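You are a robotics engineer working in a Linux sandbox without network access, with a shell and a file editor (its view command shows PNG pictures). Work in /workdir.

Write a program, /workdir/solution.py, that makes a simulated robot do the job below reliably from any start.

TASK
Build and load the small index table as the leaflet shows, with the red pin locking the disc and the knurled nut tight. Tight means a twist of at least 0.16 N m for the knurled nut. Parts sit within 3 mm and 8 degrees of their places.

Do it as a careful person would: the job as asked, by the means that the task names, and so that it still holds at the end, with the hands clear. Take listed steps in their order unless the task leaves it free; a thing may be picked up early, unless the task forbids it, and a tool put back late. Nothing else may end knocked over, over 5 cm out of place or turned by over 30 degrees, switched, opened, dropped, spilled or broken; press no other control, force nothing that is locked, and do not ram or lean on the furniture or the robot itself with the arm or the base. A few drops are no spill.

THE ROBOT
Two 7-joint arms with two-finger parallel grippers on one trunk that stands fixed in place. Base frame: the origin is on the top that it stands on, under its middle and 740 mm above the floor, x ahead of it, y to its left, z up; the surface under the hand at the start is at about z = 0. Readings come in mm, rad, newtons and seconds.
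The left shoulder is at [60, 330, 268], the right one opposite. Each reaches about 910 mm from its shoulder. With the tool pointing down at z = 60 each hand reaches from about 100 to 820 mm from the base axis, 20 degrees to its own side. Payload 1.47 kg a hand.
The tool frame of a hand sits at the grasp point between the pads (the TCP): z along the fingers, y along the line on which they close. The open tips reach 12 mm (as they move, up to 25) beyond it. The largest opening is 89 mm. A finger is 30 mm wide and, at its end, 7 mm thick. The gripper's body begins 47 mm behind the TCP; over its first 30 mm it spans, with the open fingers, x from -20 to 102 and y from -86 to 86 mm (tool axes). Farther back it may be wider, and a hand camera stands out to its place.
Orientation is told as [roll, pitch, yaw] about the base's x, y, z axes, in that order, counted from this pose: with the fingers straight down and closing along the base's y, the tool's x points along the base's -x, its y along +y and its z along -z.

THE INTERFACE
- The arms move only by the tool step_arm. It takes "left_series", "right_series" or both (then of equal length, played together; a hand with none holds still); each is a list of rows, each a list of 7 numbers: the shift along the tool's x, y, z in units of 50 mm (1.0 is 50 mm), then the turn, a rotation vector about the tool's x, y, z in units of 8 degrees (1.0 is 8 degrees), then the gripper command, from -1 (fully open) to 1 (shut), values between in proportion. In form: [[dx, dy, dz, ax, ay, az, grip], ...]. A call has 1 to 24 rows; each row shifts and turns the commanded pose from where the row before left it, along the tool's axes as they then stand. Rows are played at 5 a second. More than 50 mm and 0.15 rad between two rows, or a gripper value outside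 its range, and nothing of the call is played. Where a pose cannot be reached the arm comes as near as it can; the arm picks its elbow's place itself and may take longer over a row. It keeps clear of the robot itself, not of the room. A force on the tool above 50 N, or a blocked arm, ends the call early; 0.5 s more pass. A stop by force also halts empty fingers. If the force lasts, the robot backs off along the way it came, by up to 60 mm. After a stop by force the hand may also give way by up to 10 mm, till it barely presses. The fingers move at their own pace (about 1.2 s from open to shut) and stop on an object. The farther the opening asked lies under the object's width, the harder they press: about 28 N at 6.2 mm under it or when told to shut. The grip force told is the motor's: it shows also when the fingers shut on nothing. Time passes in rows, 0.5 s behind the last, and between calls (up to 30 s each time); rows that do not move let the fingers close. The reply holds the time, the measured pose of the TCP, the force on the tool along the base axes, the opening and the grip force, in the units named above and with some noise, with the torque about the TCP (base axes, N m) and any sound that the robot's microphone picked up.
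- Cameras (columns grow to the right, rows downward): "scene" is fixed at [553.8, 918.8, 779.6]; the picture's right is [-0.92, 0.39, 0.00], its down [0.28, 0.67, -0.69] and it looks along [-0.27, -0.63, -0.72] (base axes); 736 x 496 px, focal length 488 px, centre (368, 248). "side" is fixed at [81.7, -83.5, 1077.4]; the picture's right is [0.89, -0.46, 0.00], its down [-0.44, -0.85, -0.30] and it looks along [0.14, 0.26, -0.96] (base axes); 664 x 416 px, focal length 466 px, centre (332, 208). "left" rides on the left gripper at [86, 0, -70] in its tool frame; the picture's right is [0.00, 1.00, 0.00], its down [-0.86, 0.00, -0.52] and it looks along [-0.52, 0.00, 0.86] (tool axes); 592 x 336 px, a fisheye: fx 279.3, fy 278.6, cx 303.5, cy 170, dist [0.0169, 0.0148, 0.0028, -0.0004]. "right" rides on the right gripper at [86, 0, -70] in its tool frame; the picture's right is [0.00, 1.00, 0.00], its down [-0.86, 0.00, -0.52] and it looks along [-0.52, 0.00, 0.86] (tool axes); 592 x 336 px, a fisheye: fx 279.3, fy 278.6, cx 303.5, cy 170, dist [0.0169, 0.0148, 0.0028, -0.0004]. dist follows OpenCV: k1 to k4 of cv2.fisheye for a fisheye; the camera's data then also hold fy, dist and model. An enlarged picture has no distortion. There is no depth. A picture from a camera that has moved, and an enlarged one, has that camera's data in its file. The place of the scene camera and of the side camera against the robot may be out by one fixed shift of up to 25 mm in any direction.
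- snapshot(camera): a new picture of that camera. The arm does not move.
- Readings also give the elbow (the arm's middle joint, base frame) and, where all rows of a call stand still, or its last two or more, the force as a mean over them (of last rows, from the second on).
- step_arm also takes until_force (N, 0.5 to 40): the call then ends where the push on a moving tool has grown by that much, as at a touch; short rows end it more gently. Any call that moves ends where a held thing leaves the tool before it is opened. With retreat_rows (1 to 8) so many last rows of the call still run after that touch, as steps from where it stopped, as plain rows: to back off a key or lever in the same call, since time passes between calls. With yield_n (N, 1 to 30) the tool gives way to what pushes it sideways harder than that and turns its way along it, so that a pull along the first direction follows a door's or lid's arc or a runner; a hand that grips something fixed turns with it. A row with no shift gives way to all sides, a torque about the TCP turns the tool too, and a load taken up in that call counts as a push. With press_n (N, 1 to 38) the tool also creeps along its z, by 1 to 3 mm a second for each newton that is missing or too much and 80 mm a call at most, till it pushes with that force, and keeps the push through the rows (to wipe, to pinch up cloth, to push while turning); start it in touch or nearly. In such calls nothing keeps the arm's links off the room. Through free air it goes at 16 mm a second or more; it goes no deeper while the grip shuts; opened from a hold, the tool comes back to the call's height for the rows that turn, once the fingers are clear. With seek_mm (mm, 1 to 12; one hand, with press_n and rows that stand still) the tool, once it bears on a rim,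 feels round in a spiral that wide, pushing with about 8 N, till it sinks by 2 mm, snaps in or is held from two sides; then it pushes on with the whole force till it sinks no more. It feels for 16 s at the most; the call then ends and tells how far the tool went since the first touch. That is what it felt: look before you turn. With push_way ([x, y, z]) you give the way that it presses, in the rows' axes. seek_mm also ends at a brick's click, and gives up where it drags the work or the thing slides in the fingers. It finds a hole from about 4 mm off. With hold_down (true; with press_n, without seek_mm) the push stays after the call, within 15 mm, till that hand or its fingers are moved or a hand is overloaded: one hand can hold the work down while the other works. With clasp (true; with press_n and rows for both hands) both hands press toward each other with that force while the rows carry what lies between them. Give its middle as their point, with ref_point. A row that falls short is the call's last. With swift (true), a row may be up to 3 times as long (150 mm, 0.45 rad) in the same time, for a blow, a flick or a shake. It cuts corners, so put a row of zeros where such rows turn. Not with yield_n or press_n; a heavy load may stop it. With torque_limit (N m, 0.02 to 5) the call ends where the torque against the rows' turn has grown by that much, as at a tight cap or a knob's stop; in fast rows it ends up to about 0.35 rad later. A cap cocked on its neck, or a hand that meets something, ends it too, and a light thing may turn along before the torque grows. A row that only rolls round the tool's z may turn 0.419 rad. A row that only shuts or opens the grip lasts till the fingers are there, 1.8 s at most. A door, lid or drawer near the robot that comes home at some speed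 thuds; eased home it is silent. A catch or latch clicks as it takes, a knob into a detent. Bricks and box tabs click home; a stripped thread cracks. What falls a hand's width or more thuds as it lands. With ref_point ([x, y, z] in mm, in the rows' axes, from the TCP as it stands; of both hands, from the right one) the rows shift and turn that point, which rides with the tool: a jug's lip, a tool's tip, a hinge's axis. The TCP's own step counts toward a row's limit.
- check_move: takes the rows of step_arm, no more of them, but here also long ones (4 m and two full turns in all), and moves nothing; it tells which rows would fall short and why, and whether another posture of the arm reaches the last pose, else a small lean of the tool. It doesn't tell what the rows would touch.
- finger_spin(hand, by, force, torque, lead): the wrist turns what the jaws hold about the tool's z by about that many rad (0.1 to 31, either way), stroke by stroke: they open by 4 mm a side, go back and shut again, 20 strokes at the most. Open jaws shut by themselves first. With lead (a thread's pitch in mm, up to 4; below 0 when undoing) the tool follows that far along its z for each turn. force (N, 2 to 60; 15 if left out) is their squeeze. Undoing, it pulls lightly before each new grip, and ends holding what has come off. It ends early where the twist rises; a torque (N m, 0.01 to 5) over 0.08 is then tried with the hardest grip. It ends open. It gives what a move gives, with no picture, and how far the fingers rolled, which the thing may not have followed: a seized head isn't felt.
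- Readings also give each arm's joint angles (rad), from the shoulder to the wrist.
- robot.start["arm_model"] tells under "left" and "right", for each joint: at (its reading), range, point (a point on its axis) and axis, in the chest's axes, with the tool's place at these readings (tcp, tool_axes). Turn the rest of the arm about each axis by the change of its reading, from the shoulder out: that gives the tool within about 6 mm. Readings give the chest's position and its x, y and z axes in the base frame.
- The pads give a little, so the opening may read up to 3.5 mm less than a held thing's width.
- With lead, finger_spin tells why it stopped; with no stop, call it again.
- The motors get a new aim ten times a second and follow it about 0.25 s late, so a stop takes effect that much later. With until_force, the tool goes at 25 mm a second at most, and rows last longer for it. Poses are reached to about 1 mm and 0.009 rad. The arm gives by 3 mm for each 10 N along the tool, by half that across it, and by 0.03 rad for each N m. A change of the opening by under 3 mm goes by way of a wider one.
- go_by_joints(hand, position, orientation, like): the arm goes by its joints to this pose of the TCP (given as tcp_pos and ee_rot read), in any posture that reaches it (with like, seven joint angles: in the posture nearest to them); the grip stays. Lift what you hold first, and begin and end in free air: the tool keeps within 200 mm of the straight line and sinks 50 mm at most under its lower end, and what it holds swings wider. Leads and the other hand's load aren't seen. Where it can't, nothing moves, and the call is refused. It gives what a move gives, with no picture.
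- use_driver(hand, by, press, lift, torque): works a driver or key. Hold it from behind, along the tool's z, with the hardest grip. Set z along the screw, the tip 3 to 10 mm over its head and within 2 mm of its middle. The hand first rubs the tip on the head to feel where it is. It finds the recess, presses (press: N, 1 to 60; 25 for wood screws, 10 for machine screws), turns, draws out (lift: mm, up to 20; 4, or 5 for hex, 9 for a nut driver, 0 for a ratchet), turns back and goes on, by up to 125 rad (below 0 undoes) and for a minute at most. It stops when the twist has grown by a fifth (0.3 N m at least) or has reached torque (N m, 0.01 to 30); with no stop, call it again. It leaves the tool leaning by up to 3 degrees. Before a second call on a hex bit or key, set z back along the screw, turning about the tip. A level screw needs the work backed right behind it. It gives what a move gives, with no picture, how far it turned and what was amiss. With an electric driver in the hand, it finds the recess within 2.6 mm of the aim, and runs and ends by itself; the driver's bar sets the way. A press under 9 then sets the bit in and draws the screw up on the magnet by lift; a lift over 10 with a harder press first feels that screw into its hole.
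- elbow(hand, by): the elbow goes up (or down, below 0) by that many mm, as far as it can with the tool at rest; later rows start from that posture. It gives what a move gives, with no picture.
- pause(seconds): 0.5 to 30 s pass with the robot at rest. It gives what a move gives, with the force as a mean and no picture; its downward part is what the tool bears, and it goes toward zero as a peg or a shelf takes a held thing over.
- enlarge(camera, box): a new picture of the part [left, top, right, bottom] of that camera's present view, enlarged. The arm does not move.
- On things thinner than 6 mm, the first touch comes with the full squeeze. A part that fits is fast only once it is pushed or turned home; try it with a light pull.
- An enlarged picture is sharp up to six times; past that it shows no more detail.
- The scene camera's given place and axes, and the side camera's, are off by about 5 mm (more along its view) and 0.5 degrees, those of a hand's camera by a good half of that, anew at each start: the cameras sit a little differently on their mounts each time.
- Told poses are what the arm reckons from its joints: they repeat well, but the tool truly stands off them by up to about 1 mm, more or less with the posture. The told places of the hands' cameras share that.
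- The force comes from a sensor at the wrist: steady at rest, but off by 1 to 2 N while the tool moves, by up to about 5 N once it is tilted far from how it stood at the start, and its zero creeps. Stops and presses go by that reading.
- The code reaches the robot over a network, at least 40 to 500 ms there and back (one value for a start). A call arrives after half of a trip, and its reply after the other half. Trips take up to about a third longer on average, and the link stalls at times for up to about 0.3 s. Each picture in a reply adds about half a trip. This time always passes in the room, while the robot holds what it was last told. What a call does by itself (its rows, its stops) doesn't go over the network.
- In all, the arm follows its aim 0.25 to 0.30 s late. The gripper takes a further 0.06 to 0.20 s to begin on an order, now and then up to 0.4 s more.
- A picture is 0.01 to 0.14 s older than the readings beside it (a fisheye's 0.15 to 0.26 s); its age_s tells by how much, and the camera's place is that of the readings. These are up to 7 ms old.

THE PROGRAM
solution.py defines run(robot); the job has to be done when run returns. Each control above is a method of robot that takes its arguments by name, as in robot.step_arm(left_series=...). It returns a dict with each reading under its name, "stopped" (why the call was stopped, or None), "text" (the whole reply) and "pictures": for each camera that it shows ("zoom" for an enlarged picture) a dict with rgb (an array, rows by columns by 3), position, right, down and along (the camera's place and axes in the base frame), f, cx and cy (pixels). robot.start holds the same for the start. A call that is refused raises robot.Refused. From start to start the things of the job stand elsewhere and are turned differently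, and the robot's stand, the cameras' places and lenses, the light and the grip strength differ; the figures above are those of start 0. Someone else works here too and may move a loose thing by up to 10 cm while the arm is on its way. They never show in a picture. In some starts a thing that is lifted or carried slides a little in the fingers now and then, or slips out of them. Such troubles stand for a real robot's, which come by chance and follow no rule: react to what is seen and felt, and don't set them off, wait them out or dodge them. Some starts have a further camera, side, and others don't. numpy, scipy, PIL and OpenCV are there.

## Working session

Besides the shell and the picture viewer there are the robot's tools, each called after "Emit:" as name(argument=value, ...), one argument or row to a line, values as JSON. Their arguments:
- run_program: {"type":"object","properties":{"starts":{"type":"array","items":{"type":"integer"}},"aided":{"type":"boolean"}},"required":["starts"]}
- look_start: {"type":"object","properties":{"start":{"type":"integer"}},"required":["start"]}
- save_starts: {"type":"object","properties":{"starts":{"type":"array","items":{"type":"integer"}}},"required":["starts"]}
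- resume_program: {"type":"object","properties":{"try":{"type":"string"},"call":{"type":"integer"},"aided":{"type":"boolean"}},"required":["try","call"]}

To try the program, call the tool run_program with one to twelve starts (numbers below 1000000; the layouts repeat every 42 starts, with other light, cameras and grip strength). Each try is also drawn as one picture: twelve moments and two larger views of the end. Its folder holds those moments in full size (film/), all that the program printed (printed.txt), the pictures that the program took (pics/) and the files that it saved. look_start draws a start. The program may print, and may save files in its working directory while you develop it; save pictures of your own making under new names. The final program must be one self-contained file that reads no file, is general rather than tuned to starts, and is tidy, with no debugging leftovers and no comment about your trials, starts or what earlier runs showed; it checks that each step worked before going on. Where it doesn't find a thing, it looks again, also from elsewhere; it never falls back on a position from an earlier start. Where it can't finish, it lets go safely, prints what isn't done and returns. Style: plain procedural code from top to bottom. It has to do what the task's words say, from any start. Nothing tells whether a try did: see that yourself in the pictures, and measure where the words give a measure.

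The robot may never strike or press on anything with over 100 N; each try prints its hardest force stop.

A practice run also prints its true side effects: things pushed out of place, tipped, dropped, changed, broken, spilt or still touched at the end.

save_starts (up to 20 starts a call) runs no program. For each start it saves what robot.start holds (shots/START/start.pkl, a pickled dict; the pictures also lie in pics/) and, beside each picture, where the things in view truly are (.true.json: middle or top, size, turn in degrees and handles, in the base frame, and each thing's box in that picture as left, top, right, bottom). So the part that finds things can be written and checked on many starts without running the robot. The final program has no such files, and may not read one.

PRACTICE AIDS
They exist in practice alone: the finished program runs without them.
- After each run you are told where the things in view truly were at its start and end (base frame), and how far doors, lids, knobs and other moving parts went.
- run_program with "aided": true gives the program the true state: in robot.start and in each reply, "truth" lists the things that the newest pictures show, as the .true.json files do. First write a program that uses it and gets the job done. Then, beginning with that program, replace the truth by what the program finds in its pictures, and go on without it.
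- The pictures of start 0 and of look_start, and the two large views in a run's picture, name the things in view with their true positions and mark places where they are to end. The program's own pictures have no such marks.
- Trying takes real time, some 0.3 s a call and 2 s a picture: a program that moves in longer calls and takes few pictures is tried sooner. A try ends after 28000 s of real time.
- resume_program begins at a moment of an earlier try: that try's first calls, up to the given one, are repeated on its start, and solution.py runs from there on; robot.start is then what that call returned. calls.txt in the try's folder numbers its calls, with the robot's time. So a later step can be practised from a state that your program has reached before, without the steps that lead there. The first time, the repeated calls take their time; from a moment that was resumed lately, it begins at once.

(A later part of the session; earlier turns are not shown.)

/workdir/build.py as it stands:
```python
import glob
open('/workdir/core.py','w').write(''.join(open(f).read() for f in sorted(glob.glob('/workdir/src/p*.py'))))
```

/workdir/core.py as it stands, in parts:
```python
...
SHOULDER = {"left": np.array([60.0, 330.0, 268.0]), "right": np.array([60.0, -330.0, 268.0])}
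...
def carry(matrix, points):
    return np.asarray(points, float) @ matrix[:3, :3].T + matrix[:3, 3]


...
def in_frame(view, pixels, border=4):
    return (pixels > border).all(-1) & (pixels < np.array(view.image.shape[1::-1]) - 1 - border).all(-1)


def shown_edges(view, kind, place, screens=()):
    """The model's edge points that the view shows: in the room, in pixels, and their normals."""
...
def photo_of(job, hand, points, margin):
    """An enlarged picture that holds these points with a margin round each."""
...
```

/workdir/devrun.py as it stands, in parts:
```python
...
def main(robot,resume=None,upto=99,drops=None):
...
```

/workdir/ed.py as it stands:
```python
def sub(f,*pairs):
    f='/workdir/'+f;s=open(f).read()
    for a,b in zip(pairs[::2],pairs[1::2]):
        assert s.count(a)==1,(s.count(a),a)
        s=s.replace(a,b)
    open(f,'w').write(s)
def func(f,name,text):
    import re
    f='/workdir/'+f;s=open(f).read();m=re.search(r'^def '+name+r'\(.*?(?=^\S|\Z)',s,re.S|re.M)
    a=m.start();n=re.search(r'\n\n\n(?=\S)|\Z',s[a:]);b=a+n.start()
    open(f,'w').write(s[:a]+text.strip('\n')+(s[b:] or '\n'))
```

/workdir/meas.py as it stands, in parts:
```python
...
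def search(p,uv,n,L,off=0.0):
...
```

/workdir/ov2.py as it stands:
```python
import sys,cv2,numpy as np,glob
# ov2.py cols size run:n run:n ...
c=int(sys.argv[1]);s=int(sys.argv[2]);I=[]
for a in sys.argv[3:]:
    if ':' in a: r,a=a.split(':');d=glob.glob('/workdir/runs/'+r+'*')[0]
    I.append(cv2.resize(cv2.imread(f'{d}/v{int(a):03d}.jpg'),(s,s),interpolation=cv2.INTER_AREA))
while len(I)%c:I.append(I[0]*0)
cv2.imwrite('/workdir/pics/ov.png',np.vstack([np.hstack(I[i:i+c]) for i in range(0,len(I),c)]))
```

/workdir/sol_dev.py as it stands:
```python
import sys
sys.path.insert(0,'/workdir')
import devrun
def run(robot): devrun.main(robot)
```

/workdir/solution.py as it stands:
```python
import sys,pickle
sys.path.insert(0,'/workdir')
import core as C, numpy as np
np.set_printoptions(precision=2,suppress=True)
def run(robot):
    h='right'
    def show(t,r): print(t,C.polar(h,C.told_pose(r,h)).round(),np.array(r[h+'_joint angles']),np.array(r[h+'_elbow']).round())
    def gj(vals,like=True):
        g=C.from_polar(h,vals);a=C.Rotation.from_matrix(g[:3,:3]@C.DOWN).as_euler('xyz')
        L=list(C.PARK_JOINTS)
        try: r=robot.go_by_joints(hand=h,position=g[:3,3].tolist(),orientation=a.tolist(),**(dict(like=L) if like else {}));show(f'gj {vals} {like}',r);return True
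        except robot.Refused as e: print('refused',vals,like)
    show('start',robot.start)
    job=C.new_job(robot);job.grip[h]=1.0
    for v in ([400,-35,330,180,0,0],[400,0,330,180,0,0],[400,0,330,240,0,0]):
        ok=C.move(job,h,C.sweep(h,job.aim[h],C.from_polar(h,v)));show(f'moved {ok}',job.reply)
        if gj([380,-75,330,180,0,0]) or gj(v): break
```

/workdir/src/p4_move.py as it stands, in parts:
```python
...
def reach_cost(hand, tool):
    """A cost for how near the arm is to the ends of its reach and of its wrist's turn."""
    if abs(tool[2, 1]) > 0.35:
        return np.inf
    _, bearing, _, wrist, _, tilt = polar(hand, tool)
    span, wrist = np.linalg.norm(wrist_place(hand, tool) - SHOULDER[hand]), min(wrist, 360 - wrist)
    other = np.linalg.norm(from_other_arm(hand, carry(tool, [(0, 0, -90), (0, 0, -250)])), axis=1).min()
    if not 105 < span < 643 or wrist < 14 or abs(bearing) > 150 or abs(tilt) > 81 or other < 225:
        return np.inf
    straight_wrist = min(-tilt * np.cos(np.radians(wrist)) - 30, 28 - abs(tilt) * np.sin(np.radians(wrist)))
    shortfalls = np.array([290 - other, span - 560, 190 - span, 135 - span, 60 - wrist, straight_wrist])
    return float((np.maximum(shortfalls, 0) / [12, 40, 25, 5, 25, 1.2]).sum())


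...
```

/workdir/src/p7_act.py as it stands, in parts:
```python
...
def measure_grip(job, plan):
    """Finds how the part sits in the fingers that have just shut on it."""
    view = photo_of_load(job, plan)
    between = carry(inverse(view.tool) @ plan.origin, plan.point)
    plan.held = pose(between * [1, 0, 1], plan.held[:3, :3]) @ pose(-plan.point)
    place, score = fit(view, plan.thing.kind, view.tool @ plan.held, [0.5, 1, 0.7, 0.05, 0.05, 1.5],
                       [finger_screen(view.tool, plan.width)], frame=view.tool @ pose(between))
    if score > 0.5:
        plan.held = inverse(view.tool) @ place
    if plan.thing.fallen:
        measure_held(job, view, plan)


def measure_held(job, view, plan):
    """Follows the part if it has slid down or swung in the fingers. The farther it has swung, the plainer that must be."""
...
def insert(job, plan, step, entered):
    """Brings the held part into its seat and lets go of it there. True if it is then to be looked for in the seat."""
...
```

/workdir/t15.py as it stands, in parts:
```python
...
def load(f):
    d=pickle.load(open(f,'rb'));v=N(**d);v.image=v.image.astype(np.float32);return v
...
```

```bash
cd /workdir && cat > e.py <<'E'
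from ed import *
sub('src/p4_move.py','''    shortfalls = np.array([290 - other, span - 560, 190 - span, 135 - span, 60 - wrist, straight_wrist])
    return float((np.maximum(shortfalls, 0) / [12, 40, 25, 5, 25, 1.2]).sum())''','''    folded = min(290 - np.linalg.norm((carry(tool, (0, 0, -247)) - SHOULDER[hand])[:2]), 6 * (abs(tilt) - 45))
    shortfalls = np.array([290 - other, span - 560, 190 - span, 135 - span, 60 - wrist, straight_wrist, folded])
    return float((np.maximum(shortfalls, 0) / [12, 40, 25, 5, 25, 1.2, 8]).sum())''')
E
python3 e.py; python3 build.py; f(){ awk -v a=$2 -v b=$3 '{n=substr($1,2)+0} n>=a && n<=b' runs/$1/log.txt | grep -v -e 'check:' -e 'stop: stopped' | sed -E -e 's/ +/ /g' -e 's/\[ /[/g' | cut -c1-180; }; f 025_start127 225 350; echo; f 025_start144 345 440
```

```text
[229 503s] plan pin [355. -260. 11.] left relay=False w=22 pick [641. -61. 308. -32.] c=0.3 drop [293. -65. 108. 58.] c=3.4 price=8.1 held=[-35.3 46. ]
[234 520s] take v024 pin 1.00 [1.39 0.18 0.02] [-0. 0. -0.55]
[236 526s] sink to 0 left -0.8 xy [0.12 0.24] F [0.5 0.2 -0.4]
[238 528s] grip [-0.35 -0.15 -1.15] [0. 0. 0.14] w 22.0
[243 540s] held v025 1.00 [-0.1 -0.02 -0.01] [0. 0. -0.] w 22.0
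[243 540s] measure_seat v025 disc 0.87 [0.83 -0.61 0. ] [-0. 0. -28.01]
[246 554s] sink to 12 left 12.3 xy [0.69 0.7 ] F [0.4 0. -1. ]
[247 558s] sink to -4 left 0.0 xy [0.39 0.1 ] F [0.5 0. 0. ]
[249 561s] FAIL insert
[249 561s] == 4 index disc
[251 561s] plan disc [220. 98. 56.] lean 0 left relay=False w=43 pick [282. -55. 236. 0.] c=0.0 drop [281. -55. 264. 0.] c=0.0 price=0.0 held=[-0. 33.5]
[253 568s] take v026 disc 0.47 [-1.47 1.32 -0.02] [-0. 0. -1.31]
[253 568s] FAIL take
[253 568s] == 4 index disc
[260 589s] wide v027 []
[260 589s] disc_poses v027 wheel 1.00 [219.8 98. 54.8] lean 0
[260 589s] disc_poses v027 wheel 1.00 [219.8 98. 54.8] lean 0
[260 589s] disc_poses v027 disc 0.98 [219.8 98. 55.5] lean 0
[260 589s] wide v027 ['[219.8 98. 55.5] lean 0']
[261 589s] sightings v028 disc 0.91 [219.8 98. 54.9] lean 0
[270 611s] size_up v031 disc 0.95 [219.8 98.5 55.8] lean 0
[270 611s] trust 0.96 > 0.96
[270 611s] trust 0.98 > 0.98
[270 611s] trust 0.99 > 0.99
[274 625s] plan disc [220. 99. 56.] lean 0 left relay=False w=43 pick [281. -55. 234. 0.] c=0.0 drop [281. -55. 234. 0.] c=0.0 price=0.4 held=[-0. 33.5]
[277 634s] take v032 disc 0.96 [-0.62 0.74 0.27] [-0. 0. -0.15]
[279 642s] sink to 0 left 1.3 xy [1.03 -0.05] F [1. -0.1 -0.3]
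[281 644s] held v033 0.96 [0.01 -0. -0.03] [-0. -0.05 0. ] w 44.1
[281 644s] grip [-0.18 -0.04 -0.01] [-0. -0.07 0.06] w 44.1
[283 647s] sink to -2 left 1.1 xy [0.62 0.86] F [0.7 -0.1 -0.3]
[287 653s] is_seated v034 disc 0.97 [-0.49 0.06 0.13] [-0.11 0.02 -0.06]
[287 653s] PRINT Fitted: index disc
[287 653s] == 5 red pin
[298 665s] plan pin [357. -260. 11.] right relay=False w=22 pick [323. 17. 229. -32.] c=0.0 drop [410. 72. 316. 58.] c=5.2 price=9.5 held=[-35.3 46. ]
[302 674s] take v035 pin 1.00 [1.83 -1.8 0.13] [-0. 0. 0.56]
[304 680s] sink to 0 left -0.4 xy [-0.32 -0.18] F [-0.1 -0.2 -0.1]
[306 682s] grip [-0.48 -0.15 -0.99] [-0. 0. 0.] w 22.0
[311 694s] held v036 1.00 [-0. -0. -0.01] [0. 0. 0.] w 22.0
[311 694s] measure_seat v036 disc 0.95 [-0.78 0.56 -0. ] [-0. -0. -23.99]
[314 705s] sink to 12 left 12.5 xy [-0.51 -0.6 ] F [-0.1 -0.4 -0.4]
[315 709s] sink to -4 left 0.6 xy [-0.11 -0.2 ] F [-0.2 -0.4 0.2]
[317 712s] FAIL insert
[317 712s] == 4 index disc
[322 721s] plan disc [219. 99. 56.] lean 0 left relay=False w=43 pick [280. -55. 180. 0.] c=0.0 drop [281. -55. 204. -0.] c=0.0 price=0.4 held=[0. 33.5]
[325 731s] take v037 disc 0.46 [0.63 -0.23 -0.28] [0. 0. -3.9]
[325 731s] FAIL take
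[325 731s] == 4 index disc
[332 753s] wide v038 []
[332 753s] disc_poses v038 wheel 1.00 [219.8 97.7 54.9] lean 0
[332 753s] disc_poses v038 wheel 1.00 [219.8 97.7 54.9] lean 0
[332 753s] disc_poses v038 disc 0.99 [219.8 97.6 55.5] lean 0
[332 753s] wide v038 ['[219.8 97.6 55.5] lean 0']
[333 753s] sightings v039 disc 0.90 [219.8 97.8 54.8] lean 0
[342 775s] size_up v042 disc 0.87 [219.8 97.9 55.9] lean 0
[342 775s] trust 0.98 > 0.98
[342 775s] trust 0.98 > 0.98
[342 775s] trust 0.99 > 0.99
[346 790s] plan disc [220. 98. 56.] lean 0 left relay=False w=43 pick [282. -55. 234. 0.] c=0.0 drop [281. -55. 234. 0.] c=0.0 price=0.4 held=[0. 33.5]
[349 798s] take v043 disc 0.96 [-0.53 0.95 0.02] [-0. 0. -0.09]

[346 697s] take v050 nut 0.97 [-1. -0.68 -0.05] [-0. -0. -0.]
[348 702s] sink to 0 left -0.9 xy [0.76 -0.1 ] F [-0.7 1.4 0.7]
[351 707s] FAIL take
[351 707s] == 7 knurled nut
[353 707s] plan nut [493. 647. 11.] left relay=False w=34 pick [537. 36. 219. 0.] c=0.0 drop [215. -21. 67. 0.] c=1.0 price=1.0 held=[-0. 33.4]
[356 710s] take v051 nut 0.00 [0. 0. 0.] [0. 0. 0.]
[356 710s] FAIL take
[356 710s] == 7 knurled nut
[359 714s] wide v052 [(np.float64(0.79), 'nut', array([540., 599., -0.]))]
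[359 714s] wide v052 ['[541. 597. 6.9] lean 12', '[542.4 601.1 12.6] lean 19']
[360 714s] sightings v053 nut 0.97 [540.9 597.6 7.2] lean 9
[361 714s] sightings v054 nut 1.00 [542.2 597.7 4.9] lean 11
[362 714s] sightings v055 nut 0.95 [541.7 598.1 7.4] lean 10
[371 726s] size_up v058 nut 0.92 [539. 600.2 11.7] lean 0
[371 726s] trust 0.88 > 0.88
[371 726s] trust 0.93 > 0.93
[371 726s] trust 0.92 > 0.92
[374 726s] plan nut [539. 600. 11.] left relay=True w=34 pick [554. 30. 245. -22.] c=0.4 drop [397. 37. 298. -22.] c=0.0 price=4.9 held=[5.5 37.9] to [385. 565. 10.8] lean 0
[375 731s] MOVE SHORT left [554. 30. 96. 245. 0. -22.] [612. 33. 426. 118. 0. 11.] [-0.75 0.77 0.38 0.38 -0.1 1.92 -1.01] None
[375 731s] FAIL take
[375 731s] == 7 knurled nut
[378 731s] plan nut [539. 600. 11.] left relay=True w=34 pick [549. 30. 275. -22.] c=2.5 drop [396. 35. 60. -22.] c=0.0 price=7.0 held=[5.5 37.9] to [385. 565. 10.8] lean 0
[381 739s] take v059 nut 1.00 [0.05 0.22 -0.08] [0. -0. 0.]
[384 750s] sink to 0 left 1.4 xy [-0.86 1.66] F [-0.6 1.7 0.5]
[386 752s] grip [-3. 0.38 1.28] [-0. 0. 0.06] w 32.7
[390 764s] sink to 12 left 11.6 xy [0.05 0.41] F [-0.5 1.1 -0.3]
[391 767s] sink to -4 left 0.1 xy [0.25 0.51] F [0.3 1.2 0.6]
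[393 770s] == 7 knurled nut
[395 770s] plan nut [385. 566. 11.] left relay=False w=34 pick [402. 36. 164. 0.] c=0.0 drop [215. -21. 67. 0.] c=1.0 price=1.0 held=[0. 33.4]
[398 776s] take v060 nut 0.93 [0.07 0.76 0.08] [-0. -0. -0.]
[400 781s] sink to 0 left -0.2 xy [-0.1 -0.05] F [-0.8 1.5 0. ]
[402 782s] grip [0.24 0.35 -0.51] [0. 0. -0.04] w 32.7
[407 792s] held v061 0.98 [-0.03 0.12 -0.01] [0. 0.01 0. ] w 32.7
[407 792s] measure_seat v061 base 0.93 [-0.83 0.4 0.18] [-0. -0. 0.12]
[409 796s] sink to 22 left 22.0 xy [0.36 0.03] F [-0.4 1.1 -0.7]
[410 800s] sink to -2 left 0.6 xy [0.26 -0.57] F [0.9 -0.2 -0.2]
[411 866s] finger_spin None | fingers rolled: 17.453 strokes: 7 [260.2, 250.9, 114.7]
[412 930s] finger_spin None | fingers rolled: 15.533 strokes: 6 [260.4, 251.3, 112.3]
[413 966s] finger_spin the twist at the wrist rose to the torque asked for | fingers rolled: 4.485 strokes: 4 [260.0, 251.9, 110.8]
[418 973s] is_seated v062 nut 0.98 [-0.11 0.25 0.61] [0.39 -0.42 0.01]
[418 973s] PRINT Fitted: knurled nut
[418 973s] == 8 nest block 1
[426 984s] plan nest [167. 402. 7.] left relay=True w=50 pick [136. 32. 141. -22.] c=1.8 drop [624. -49. 72. -22.] c=0.0 price=7.6 held=[3. 30.1] to [475. -140. 6.5] lean 0
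[428 990s] MOVE SHORT left [117. 39. 75. 133. 0. -22.] [140. 40. 74. 133. -0. -22.] [-0.62 -0.73 0.3 3.1 -0.01 1.07 -0.56] stopped in row 22 (left hand): the arm was blocked (arm n
[429 994s] FAIL take
[429 994s] == 8 nest block 1
[438 1000s] plan nest [167. 402. 7.] left relay=True w=36 pick [135. 37. 226. -22.] c=2.0 drop [624. -49. 72. -22.] c=0.0 price=8.1 held=[3. 31.7] to [475. -140. 6.5] lean 0
```

```bash
cd /workdir && f(){ awk -v a=$2 -v b=$3 '{n=substr($1,2)+0} n>=a && n<=b' runs/$1/log.txt | grep -v -e 'check:' -e 'stop: stopped' | sed -E -e 's/ +/ /g' -e 's/\[ /[/g' | cut -c1-180; }; f 025_start127 350 420 | grep -E "plan|seat|=="; python3 ov2.py 3 430 025_start127:25 36 45 025_start144:50 51 52
```

```text
[359 817s] is_seated v045 disc 0.97 [-0.31 -0.06 -0.07] [-0.08 0.01 0.03]
[359 817s] == 5 red pin
[367 817s] plan pin [358. -262. 11.] left relay=False w=22 pick [641. -61. 128. 45.] c=0.0 drop [303. -65. 258. -45.] c=4.4 price=9.6 held=[27.8 55.3]
[379 846s] measure_seat v047 disc 0.99 [0.88 0.46 -0.32] [0. -0. 0.15]
[387 867s] is_seated v048 pin 1.00 [0.39 -0.22 -0.59] [0.03 0.08 -0. ]
[387 867s] == 6 hub cover
[392 879s] plan cover [427. 525. 4.] left relay=False w=48 pick [415. 28. 242. 0.] c=0.0 drop [281. -55. 234. 0.] c=0.0 price=1.0 held=[-0. 24.5]
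[404 903s] measure_seat v050 base 1.00 [-0.27 -0.04 0.03] [-0. 0. -0.31]
[416 923s] is_seated v053 cover 1.00 [-0.13 -0.09 0.04] [-0.05 -0.03 -0. ]
[416 923s] == 7 knurled nut
[419 923s] plan nut [171. 298. 11.] left relay=True w=34 pick [125. -16. 181. -22.] c=1.6 drop [400. -15. 270. -22.] c=0.0 price=6.5 held=[5.5 37.9] to [445. 220. 10.8] lean 0
```

View /workdir/pics/ov.png

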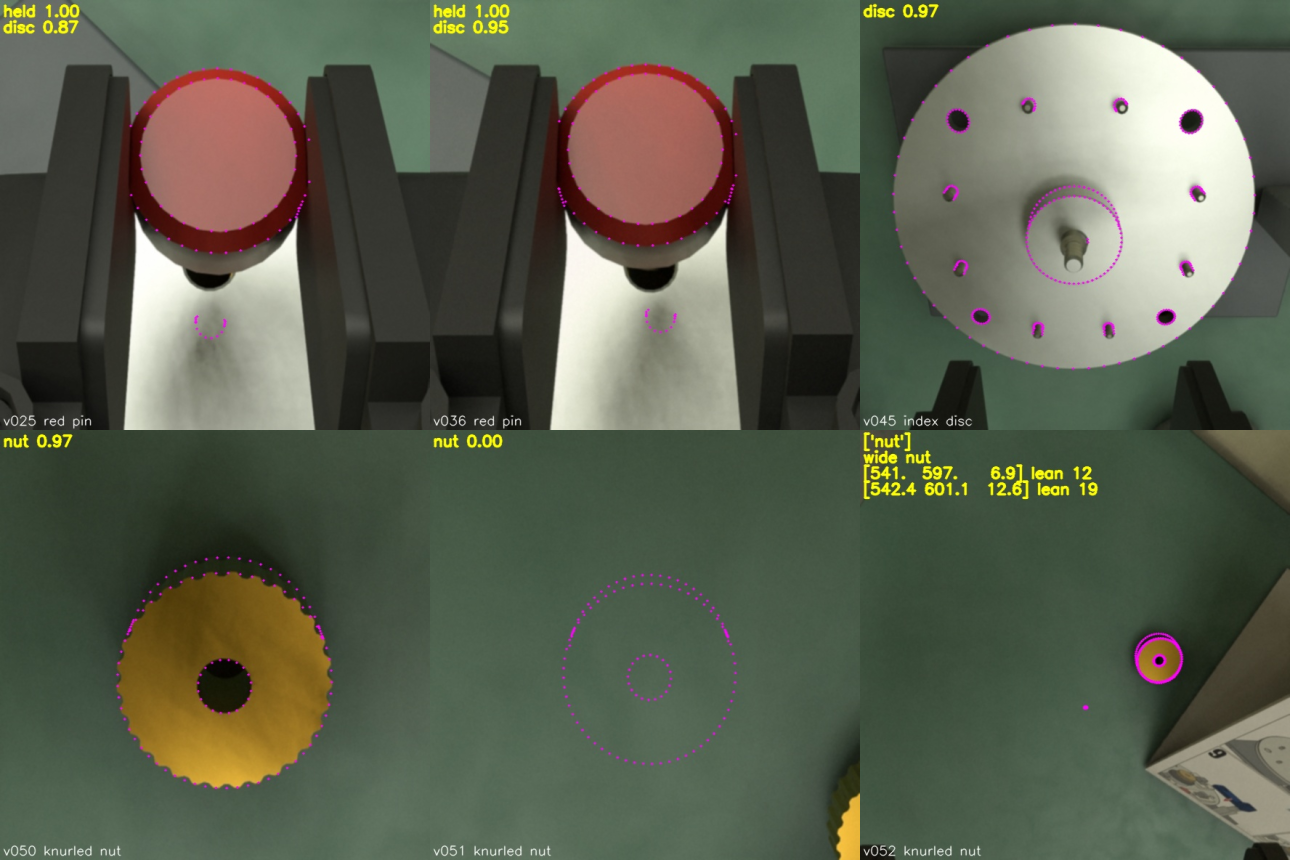

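```bash
cd /workdir && cat > stat3.py <<'E'
from t15 import *
import re,glob,collections
S=collections.defaultdict(list)
for f in sorted(glob.glob('runs/02[35]*/log.txt')):
    step=''
    for l in open(f):
        if ' == ' in l: step=' '.join(l.split(' == ')[1].split()[1:3])
        m=re.search(r'(measure_seat|is_seated|take) (v\d+) (\w+) ([\d.]+)',l)
        if m:
            v=load(sorted(glob.glob(f[:-7]+m[2]+'_*.pkl'))[-1]);n=C.in_frame(v,C.shown_edges(v,v.kind,v.place,v.screens)[1]).sum()
            S[m[1],step].append((n,f[5:-8],m[2],m[4]))
for k,v in sorted(S.items()):
    v.sort();print(k,[int(a[0]) for a in v[:6]],'median',v[len(v)//2][0],v[0][1:] if v[0][0]<40 else '')
print([(int(a[0]),a[1][-3:],a[2]) for a in S['measure_seat','red pin']])
E
python3 stat3.py
```

```text
('is_seated', 'hub cover') [104, 106, 107, 107, 108, 108] median 109 
('is_seated', 'index disc') [362, 363, 363, 364, 364, 366] median 371 
('is_seated', 'knurled nut') [114, 115, 115, 115, 115, 115] median 116 
('is_seated', 'lock block') [93, 95, 95, 95, 95, 96] median 97 
('is_seated', 'lock bush') [63, 63, 63, 63, 63, 63] median 65 
('is_seated', 'nest block') [64, 65, 86, 128, 136, 136] median 154 
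('is_seated', 'red pin') [80, 81, 81, 81, 83, 83] median 88 
('is_seated', 'sensor') [56, 57, 57, 57, 57, 57] median 59 
('is_seated', 'sensor arm') [126, 126, 141, 144, 144, 145] median 150 
('is_seated', 'spindle spacer') [56, 58, 58, 59, 60, 61] median 68 
('is_seated', 'test piece') [89, 89, 89, 89, 89, 90] median 99 
('is_seated', 'thrust bearing') [55, 56, 58, 58, 60, 61] median 65 
('measure_seat', 'hub cover') [49, 49, 49, 49, 49, 49] median 50 
('measure_seat', 'index disc') [217, 225, 226, 226, 230, 231] median 245 
('measure_seat', 'knurled nut') [28, 28, 28, 28, 28, 28] median 29 ('023_start52', 'v038', '1.00')
('measure_seat', 'lock block') [151, 152, 165, 168, 189, 215] median 259 
('measure_seat', 'lock bush') [95, 97, 97, 97, 98, 98] median 101 
('measure_seat', 'nest block') [32, 50, 58, 59, 59, 59] median 92 ('023_start58', 'v046', '0.89')
('measure_seat', 'red pin') [16, 16, 25, 26, 32, 33] median 50 ('025_start127', 'v025', '0.87')
('measure_seat', 'sensor') [60, 60, 71, 71, 72, 73] median 81 
('measure_seat', 'sensor arm') [17, 17, 17, 17, 18, 18] median 49 ('023_start44', 'v073', '1.00')
('measure_seat', 'spindle spacer') [104, 105, 106, 106, 108, 129] median 175 
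('measure_seat', 'test piece') [48, 107, 154, 154, 154, 154] median 154 
('measure_seat', 'thrust bearing') [85, 90, 116, 117, 117, 118] median 213 
('take', 'hub cover') [114, 115, 115, 115, 115, 115] median 116 
('take', 'index disc') [363, 365, 367, 368, 387, 387] median 388 
('take', 'knurled nut') [113, 114, 114, 114, 114, 115] median 116 
('take', 'lock block') [96, 114, 114, 114, 114, 114] median 115 
('take', 'lock bush') [84, 88, 88, 88, 89, 90] median 92 
('take', 'nest block') [172, 172, 172, 172, 172, 172] median 174 
('take', 'red pin') [111, 113, 115, 116, 116, 117] median 126 
('take', 'sensor') [53, 53, 53, 53, 55, 64] median 68 
('take', 'sensor arm') [142, 142, 156, 156, 156, 156] median 156 
('take', 'spindle spacer') [112, 113, 113, 113, 113, 113] median 114 
('take', 'test piece') [97, 103, 104, 104, 105, 105] median 115 
('take', 'thrust bearing') [104, 104, 106, 108, 108, 109] median 110 
[(16, '127', 'v025'), (16, '127', 'v036'), (25, '143', 'v020'), (26, '131', 'v027'), (32, 't58', 'v022'), (33, 't50', 'v043'), (34, 't49', 'v024'), (37, '133', 'v036'), (39, '134', 'v029'), (39, '140', 'v024'), (43, '142', 'v025'), (47, 't44', 'v031'), (47, '144', 'v043'), (49, 't60', 'v031'), (50, '132', 'v030'), (51, 't60', 'v034'), (51, '132', 'v033'), (55, 't48', 'v035'), (59, '145', 'v022'), (63, 't61', 'v040'), (64, 't54', 'v032'), (66, 't42', 'v032'), (95, '127', 'v047'), (119, 't52', 'v032'), (136, '129', 'v033'), (153, '137', 'v024'), (162, 't53', 'v028'), (365, 't57', 'v024')]
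```

```bash
cd /workdir && cat > e.py <<'E'
from ed import *
sub('src/p7_act.py','''    measure_held(job, view, plan)
    if step.kind != "disc" and not''','''    measure_held(job, view, plan)
    if step.kind == "pin":
        view = photo_of(job, hand, [entry], 130)
    if step.kind != "disc" and not''')
E
python3 e.py; python3 build.py; ls runs/025_start127/state5*; sed -n '220,226p' runs/025_start127/calls.txt; cat > sol_res.py <<'E'
import sys
sys.path.insert(0,'/workdir')
import devrun
def run(robot):
    f,n=open('/workdir/resume.txt').read().split()
    devrun.main(robot,resume='/workdir/runs/'+f,upto=int(n))
E
cp sol_res.py solution.py; grep -n "== 5" runs/025_start127/log.txt; grep -c REFUSED runs/025_start127/log.txt
```

```text
runs/025_start127/state5_195.pkl
runs/025_start127/state5_218.pkl
runs/025_start127/state5_287.pkl
runs/025_start127/state5_359.pkl
220 502.0 s step_arm
221 503.1 s go_by_joints
222 503.4 s check_move
223 503.7 s check_move
224 504.0 s check_move
225 504.3 s check_move
226 504.6 s check_move
80:[195 445s] == 5 red pin
91:[218 494s] == 5 red pin
129:[287 653s] == 5 red pin
167:[359 817s] == 5 red pin
0
```

```bash
cd /workdir && echo "025_start127/state5_218.pkl 6" > resume.txt; sed -n '216,219p' runs/025_start127/calls.txt
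```

```text
216 491.4 s step_arm
217 492.8 s step_arm
218 494.4 s step_arm
219 500.6 s step_arm
```

Emit:
resume_program(
  try="025_start127",
  call=218,
)

```text
start 127: the program ran to its end; ended at 561 s after 29 calls; force stops 0; side effects: none; picture: runs/030_start127/film.png
truly, at the start (base frame, mm): index table base middle [219.0, 79.0, 66.0], turned -92.0 degrees; thrust bearing middle [174.0, 395.0, 7.0], turned -28.0 degrees; spindle spacer middle [66.0, 475.0, 8.0], turned 103.0 degrees; lock block middle [320.0, 582.0, 10.0], turned -141.0 degrees; lock bush middle [247.0, 613.0, 11.0], turned 129.0 degrees; index disc middle [385.0, 366.0, 11.0], turned -86.0 degrees; hub cover middle [427.0, 526.0, 5.0], turned 152.0 degrees; nest block middle [281.0, -103.0, 7.0], turned 149.0 degrees; test piece middle [355.0, 245.0, 11.0], turned 89.0 degrees; nest block middle [467.0, -101.0, 7.0], turned -169.0 degrees; test piece middle [375.0, -75.0, 11.0], turned -31.0 degrees; nest block middle [379.0, 109.0, 7.0], turned -32.0 degrees; test piece middle [394.0, -177.0, 11.0], turned 101.0 degrees; nest block middle [447.0, 33.0, 7.0], turned 88.0 degrees; test piece middle [352.0, 19.0, 11.0], turned 149.0 degrees; sensor arm middle [549.0, -124.0, 13.0], turned -42.0 degrees
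truly, at the end (base frame, mm): index table base middle [219.0, 79.0, 66.0], turned -92.0 degrees; thrust bearing middle [219.0, 99.0, 22.0], turned -90.0 degrees; spindle spacer middle [219.0, 99.0, 37.0], turned 21.0 degrees; lock block middle [168.0, 51.0, 25.0], turned 88.0 degrees; lock bush middle [168.0, 51.0, 32.0], turned -173.0 degrees; index disc middle [219.0, 100.0, 56.0], turned 178.0 degrees; hub cover middle [427.0, 526.0, 5.0], turned 152.0 degrees; nest block middle [281.0, -103.0, 7.0], turned 149.0 degrees; test piece middle [355.0, 245.0, 11.0], turned 89.0 degrees; nest block middle [467.0, -101.0, 7.0], turned -169.0 degrees; test piece middle [375.0, -75.0, 11.0], turned -31.0 degrees; nest block middle [379.0, 109.0, 7.0], turned -32.0 degrees; test piece middle [394.0, -177.0, 11.0], turned 101.0 degrees; nest block middle [447.0, 33.0, 7.0], turned 88.0 degrees; test piece middle [352.0, 19.0, 11.0], turned 149.0 degrees; sensor arm middle [549.0, -124.0, 13.0], turned -42.0 degrees
to']: raise RuntimeError('upto')
                     ^^^^^^^^^^^^^^^^^^^^^^^^^^
RuntimeError: upto

done 6 tries 2 real 415
```

```bash
cd /workdir && grep -v -e check: runs/030_start127/log.txt | head -16 | cut -c1-170; python3 ov2.py 3 430 030_start127:2 3 4
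```

```text
[218 0s] == 5 red pin
[223 503s]  plan pin [ 355. -260.   11.]  left relay=False w=22 pick [641. -61. 308. -32.] c=0.3 drop [293. -65. 108.  58.] c=3.4 price=8.1 held=[-35.3  46. ]
[228 518s]   take v001 pin 0.99 [1.4  0.13 0.07] [-0.    0.   -0.54]
[230 524s]   sink to 0 left -0.6 xy [0.43 0.48] F [ 0.9 -0.2 -0.5]
[232 526s]   grip [-0.49 -0.15 -0.42] [0.   0.   0.13] w 22.0
[237 538s]   held v002 1.00 [-0.09 -0.03 -0.01] [ 0.  0. -0.] w 22.0
[238 538s]   measure_seat v003 disc 0.96 [ 0.46  1.   -0.02] [ 0.    0.   -0.06]
[240 543s]   sink to 31 left 30.8 xy [-0.12 -0.25] F [ 0.  -0.2 -1.8]
[242 555s]   stop: stopped in row 24 (left hand): as much as [-0.1 -0.3 -0.1] w 22.0 
[242 555s]   sink to -2 left -1.3 xy [-0.42 -0.85] F [-0.1 -0.3 -0.1]
[247 560s]   is_seated v004 pin 1.00 [-0.38 -0.3  -0.16] [ 0.13 -0.22  0.  ]
[247 560s] PRINT Fitted: red pin
[247 560s] == 6 hub cover
[247 560s] Traceback (most recent call last):
  File "/workdir/devrun.py", line 117, in main
    C.build(job);C.clear_hands(job)
```

View /workdir/pics/ov.png

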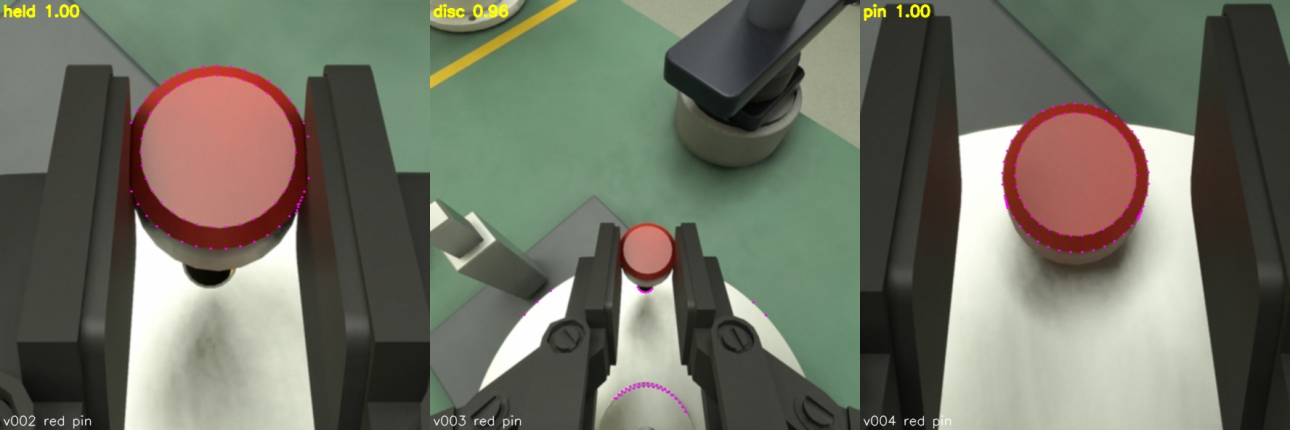

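```bash
cd /workdir; cp sol_dev.py solution.py
```

```text
(no output)
```

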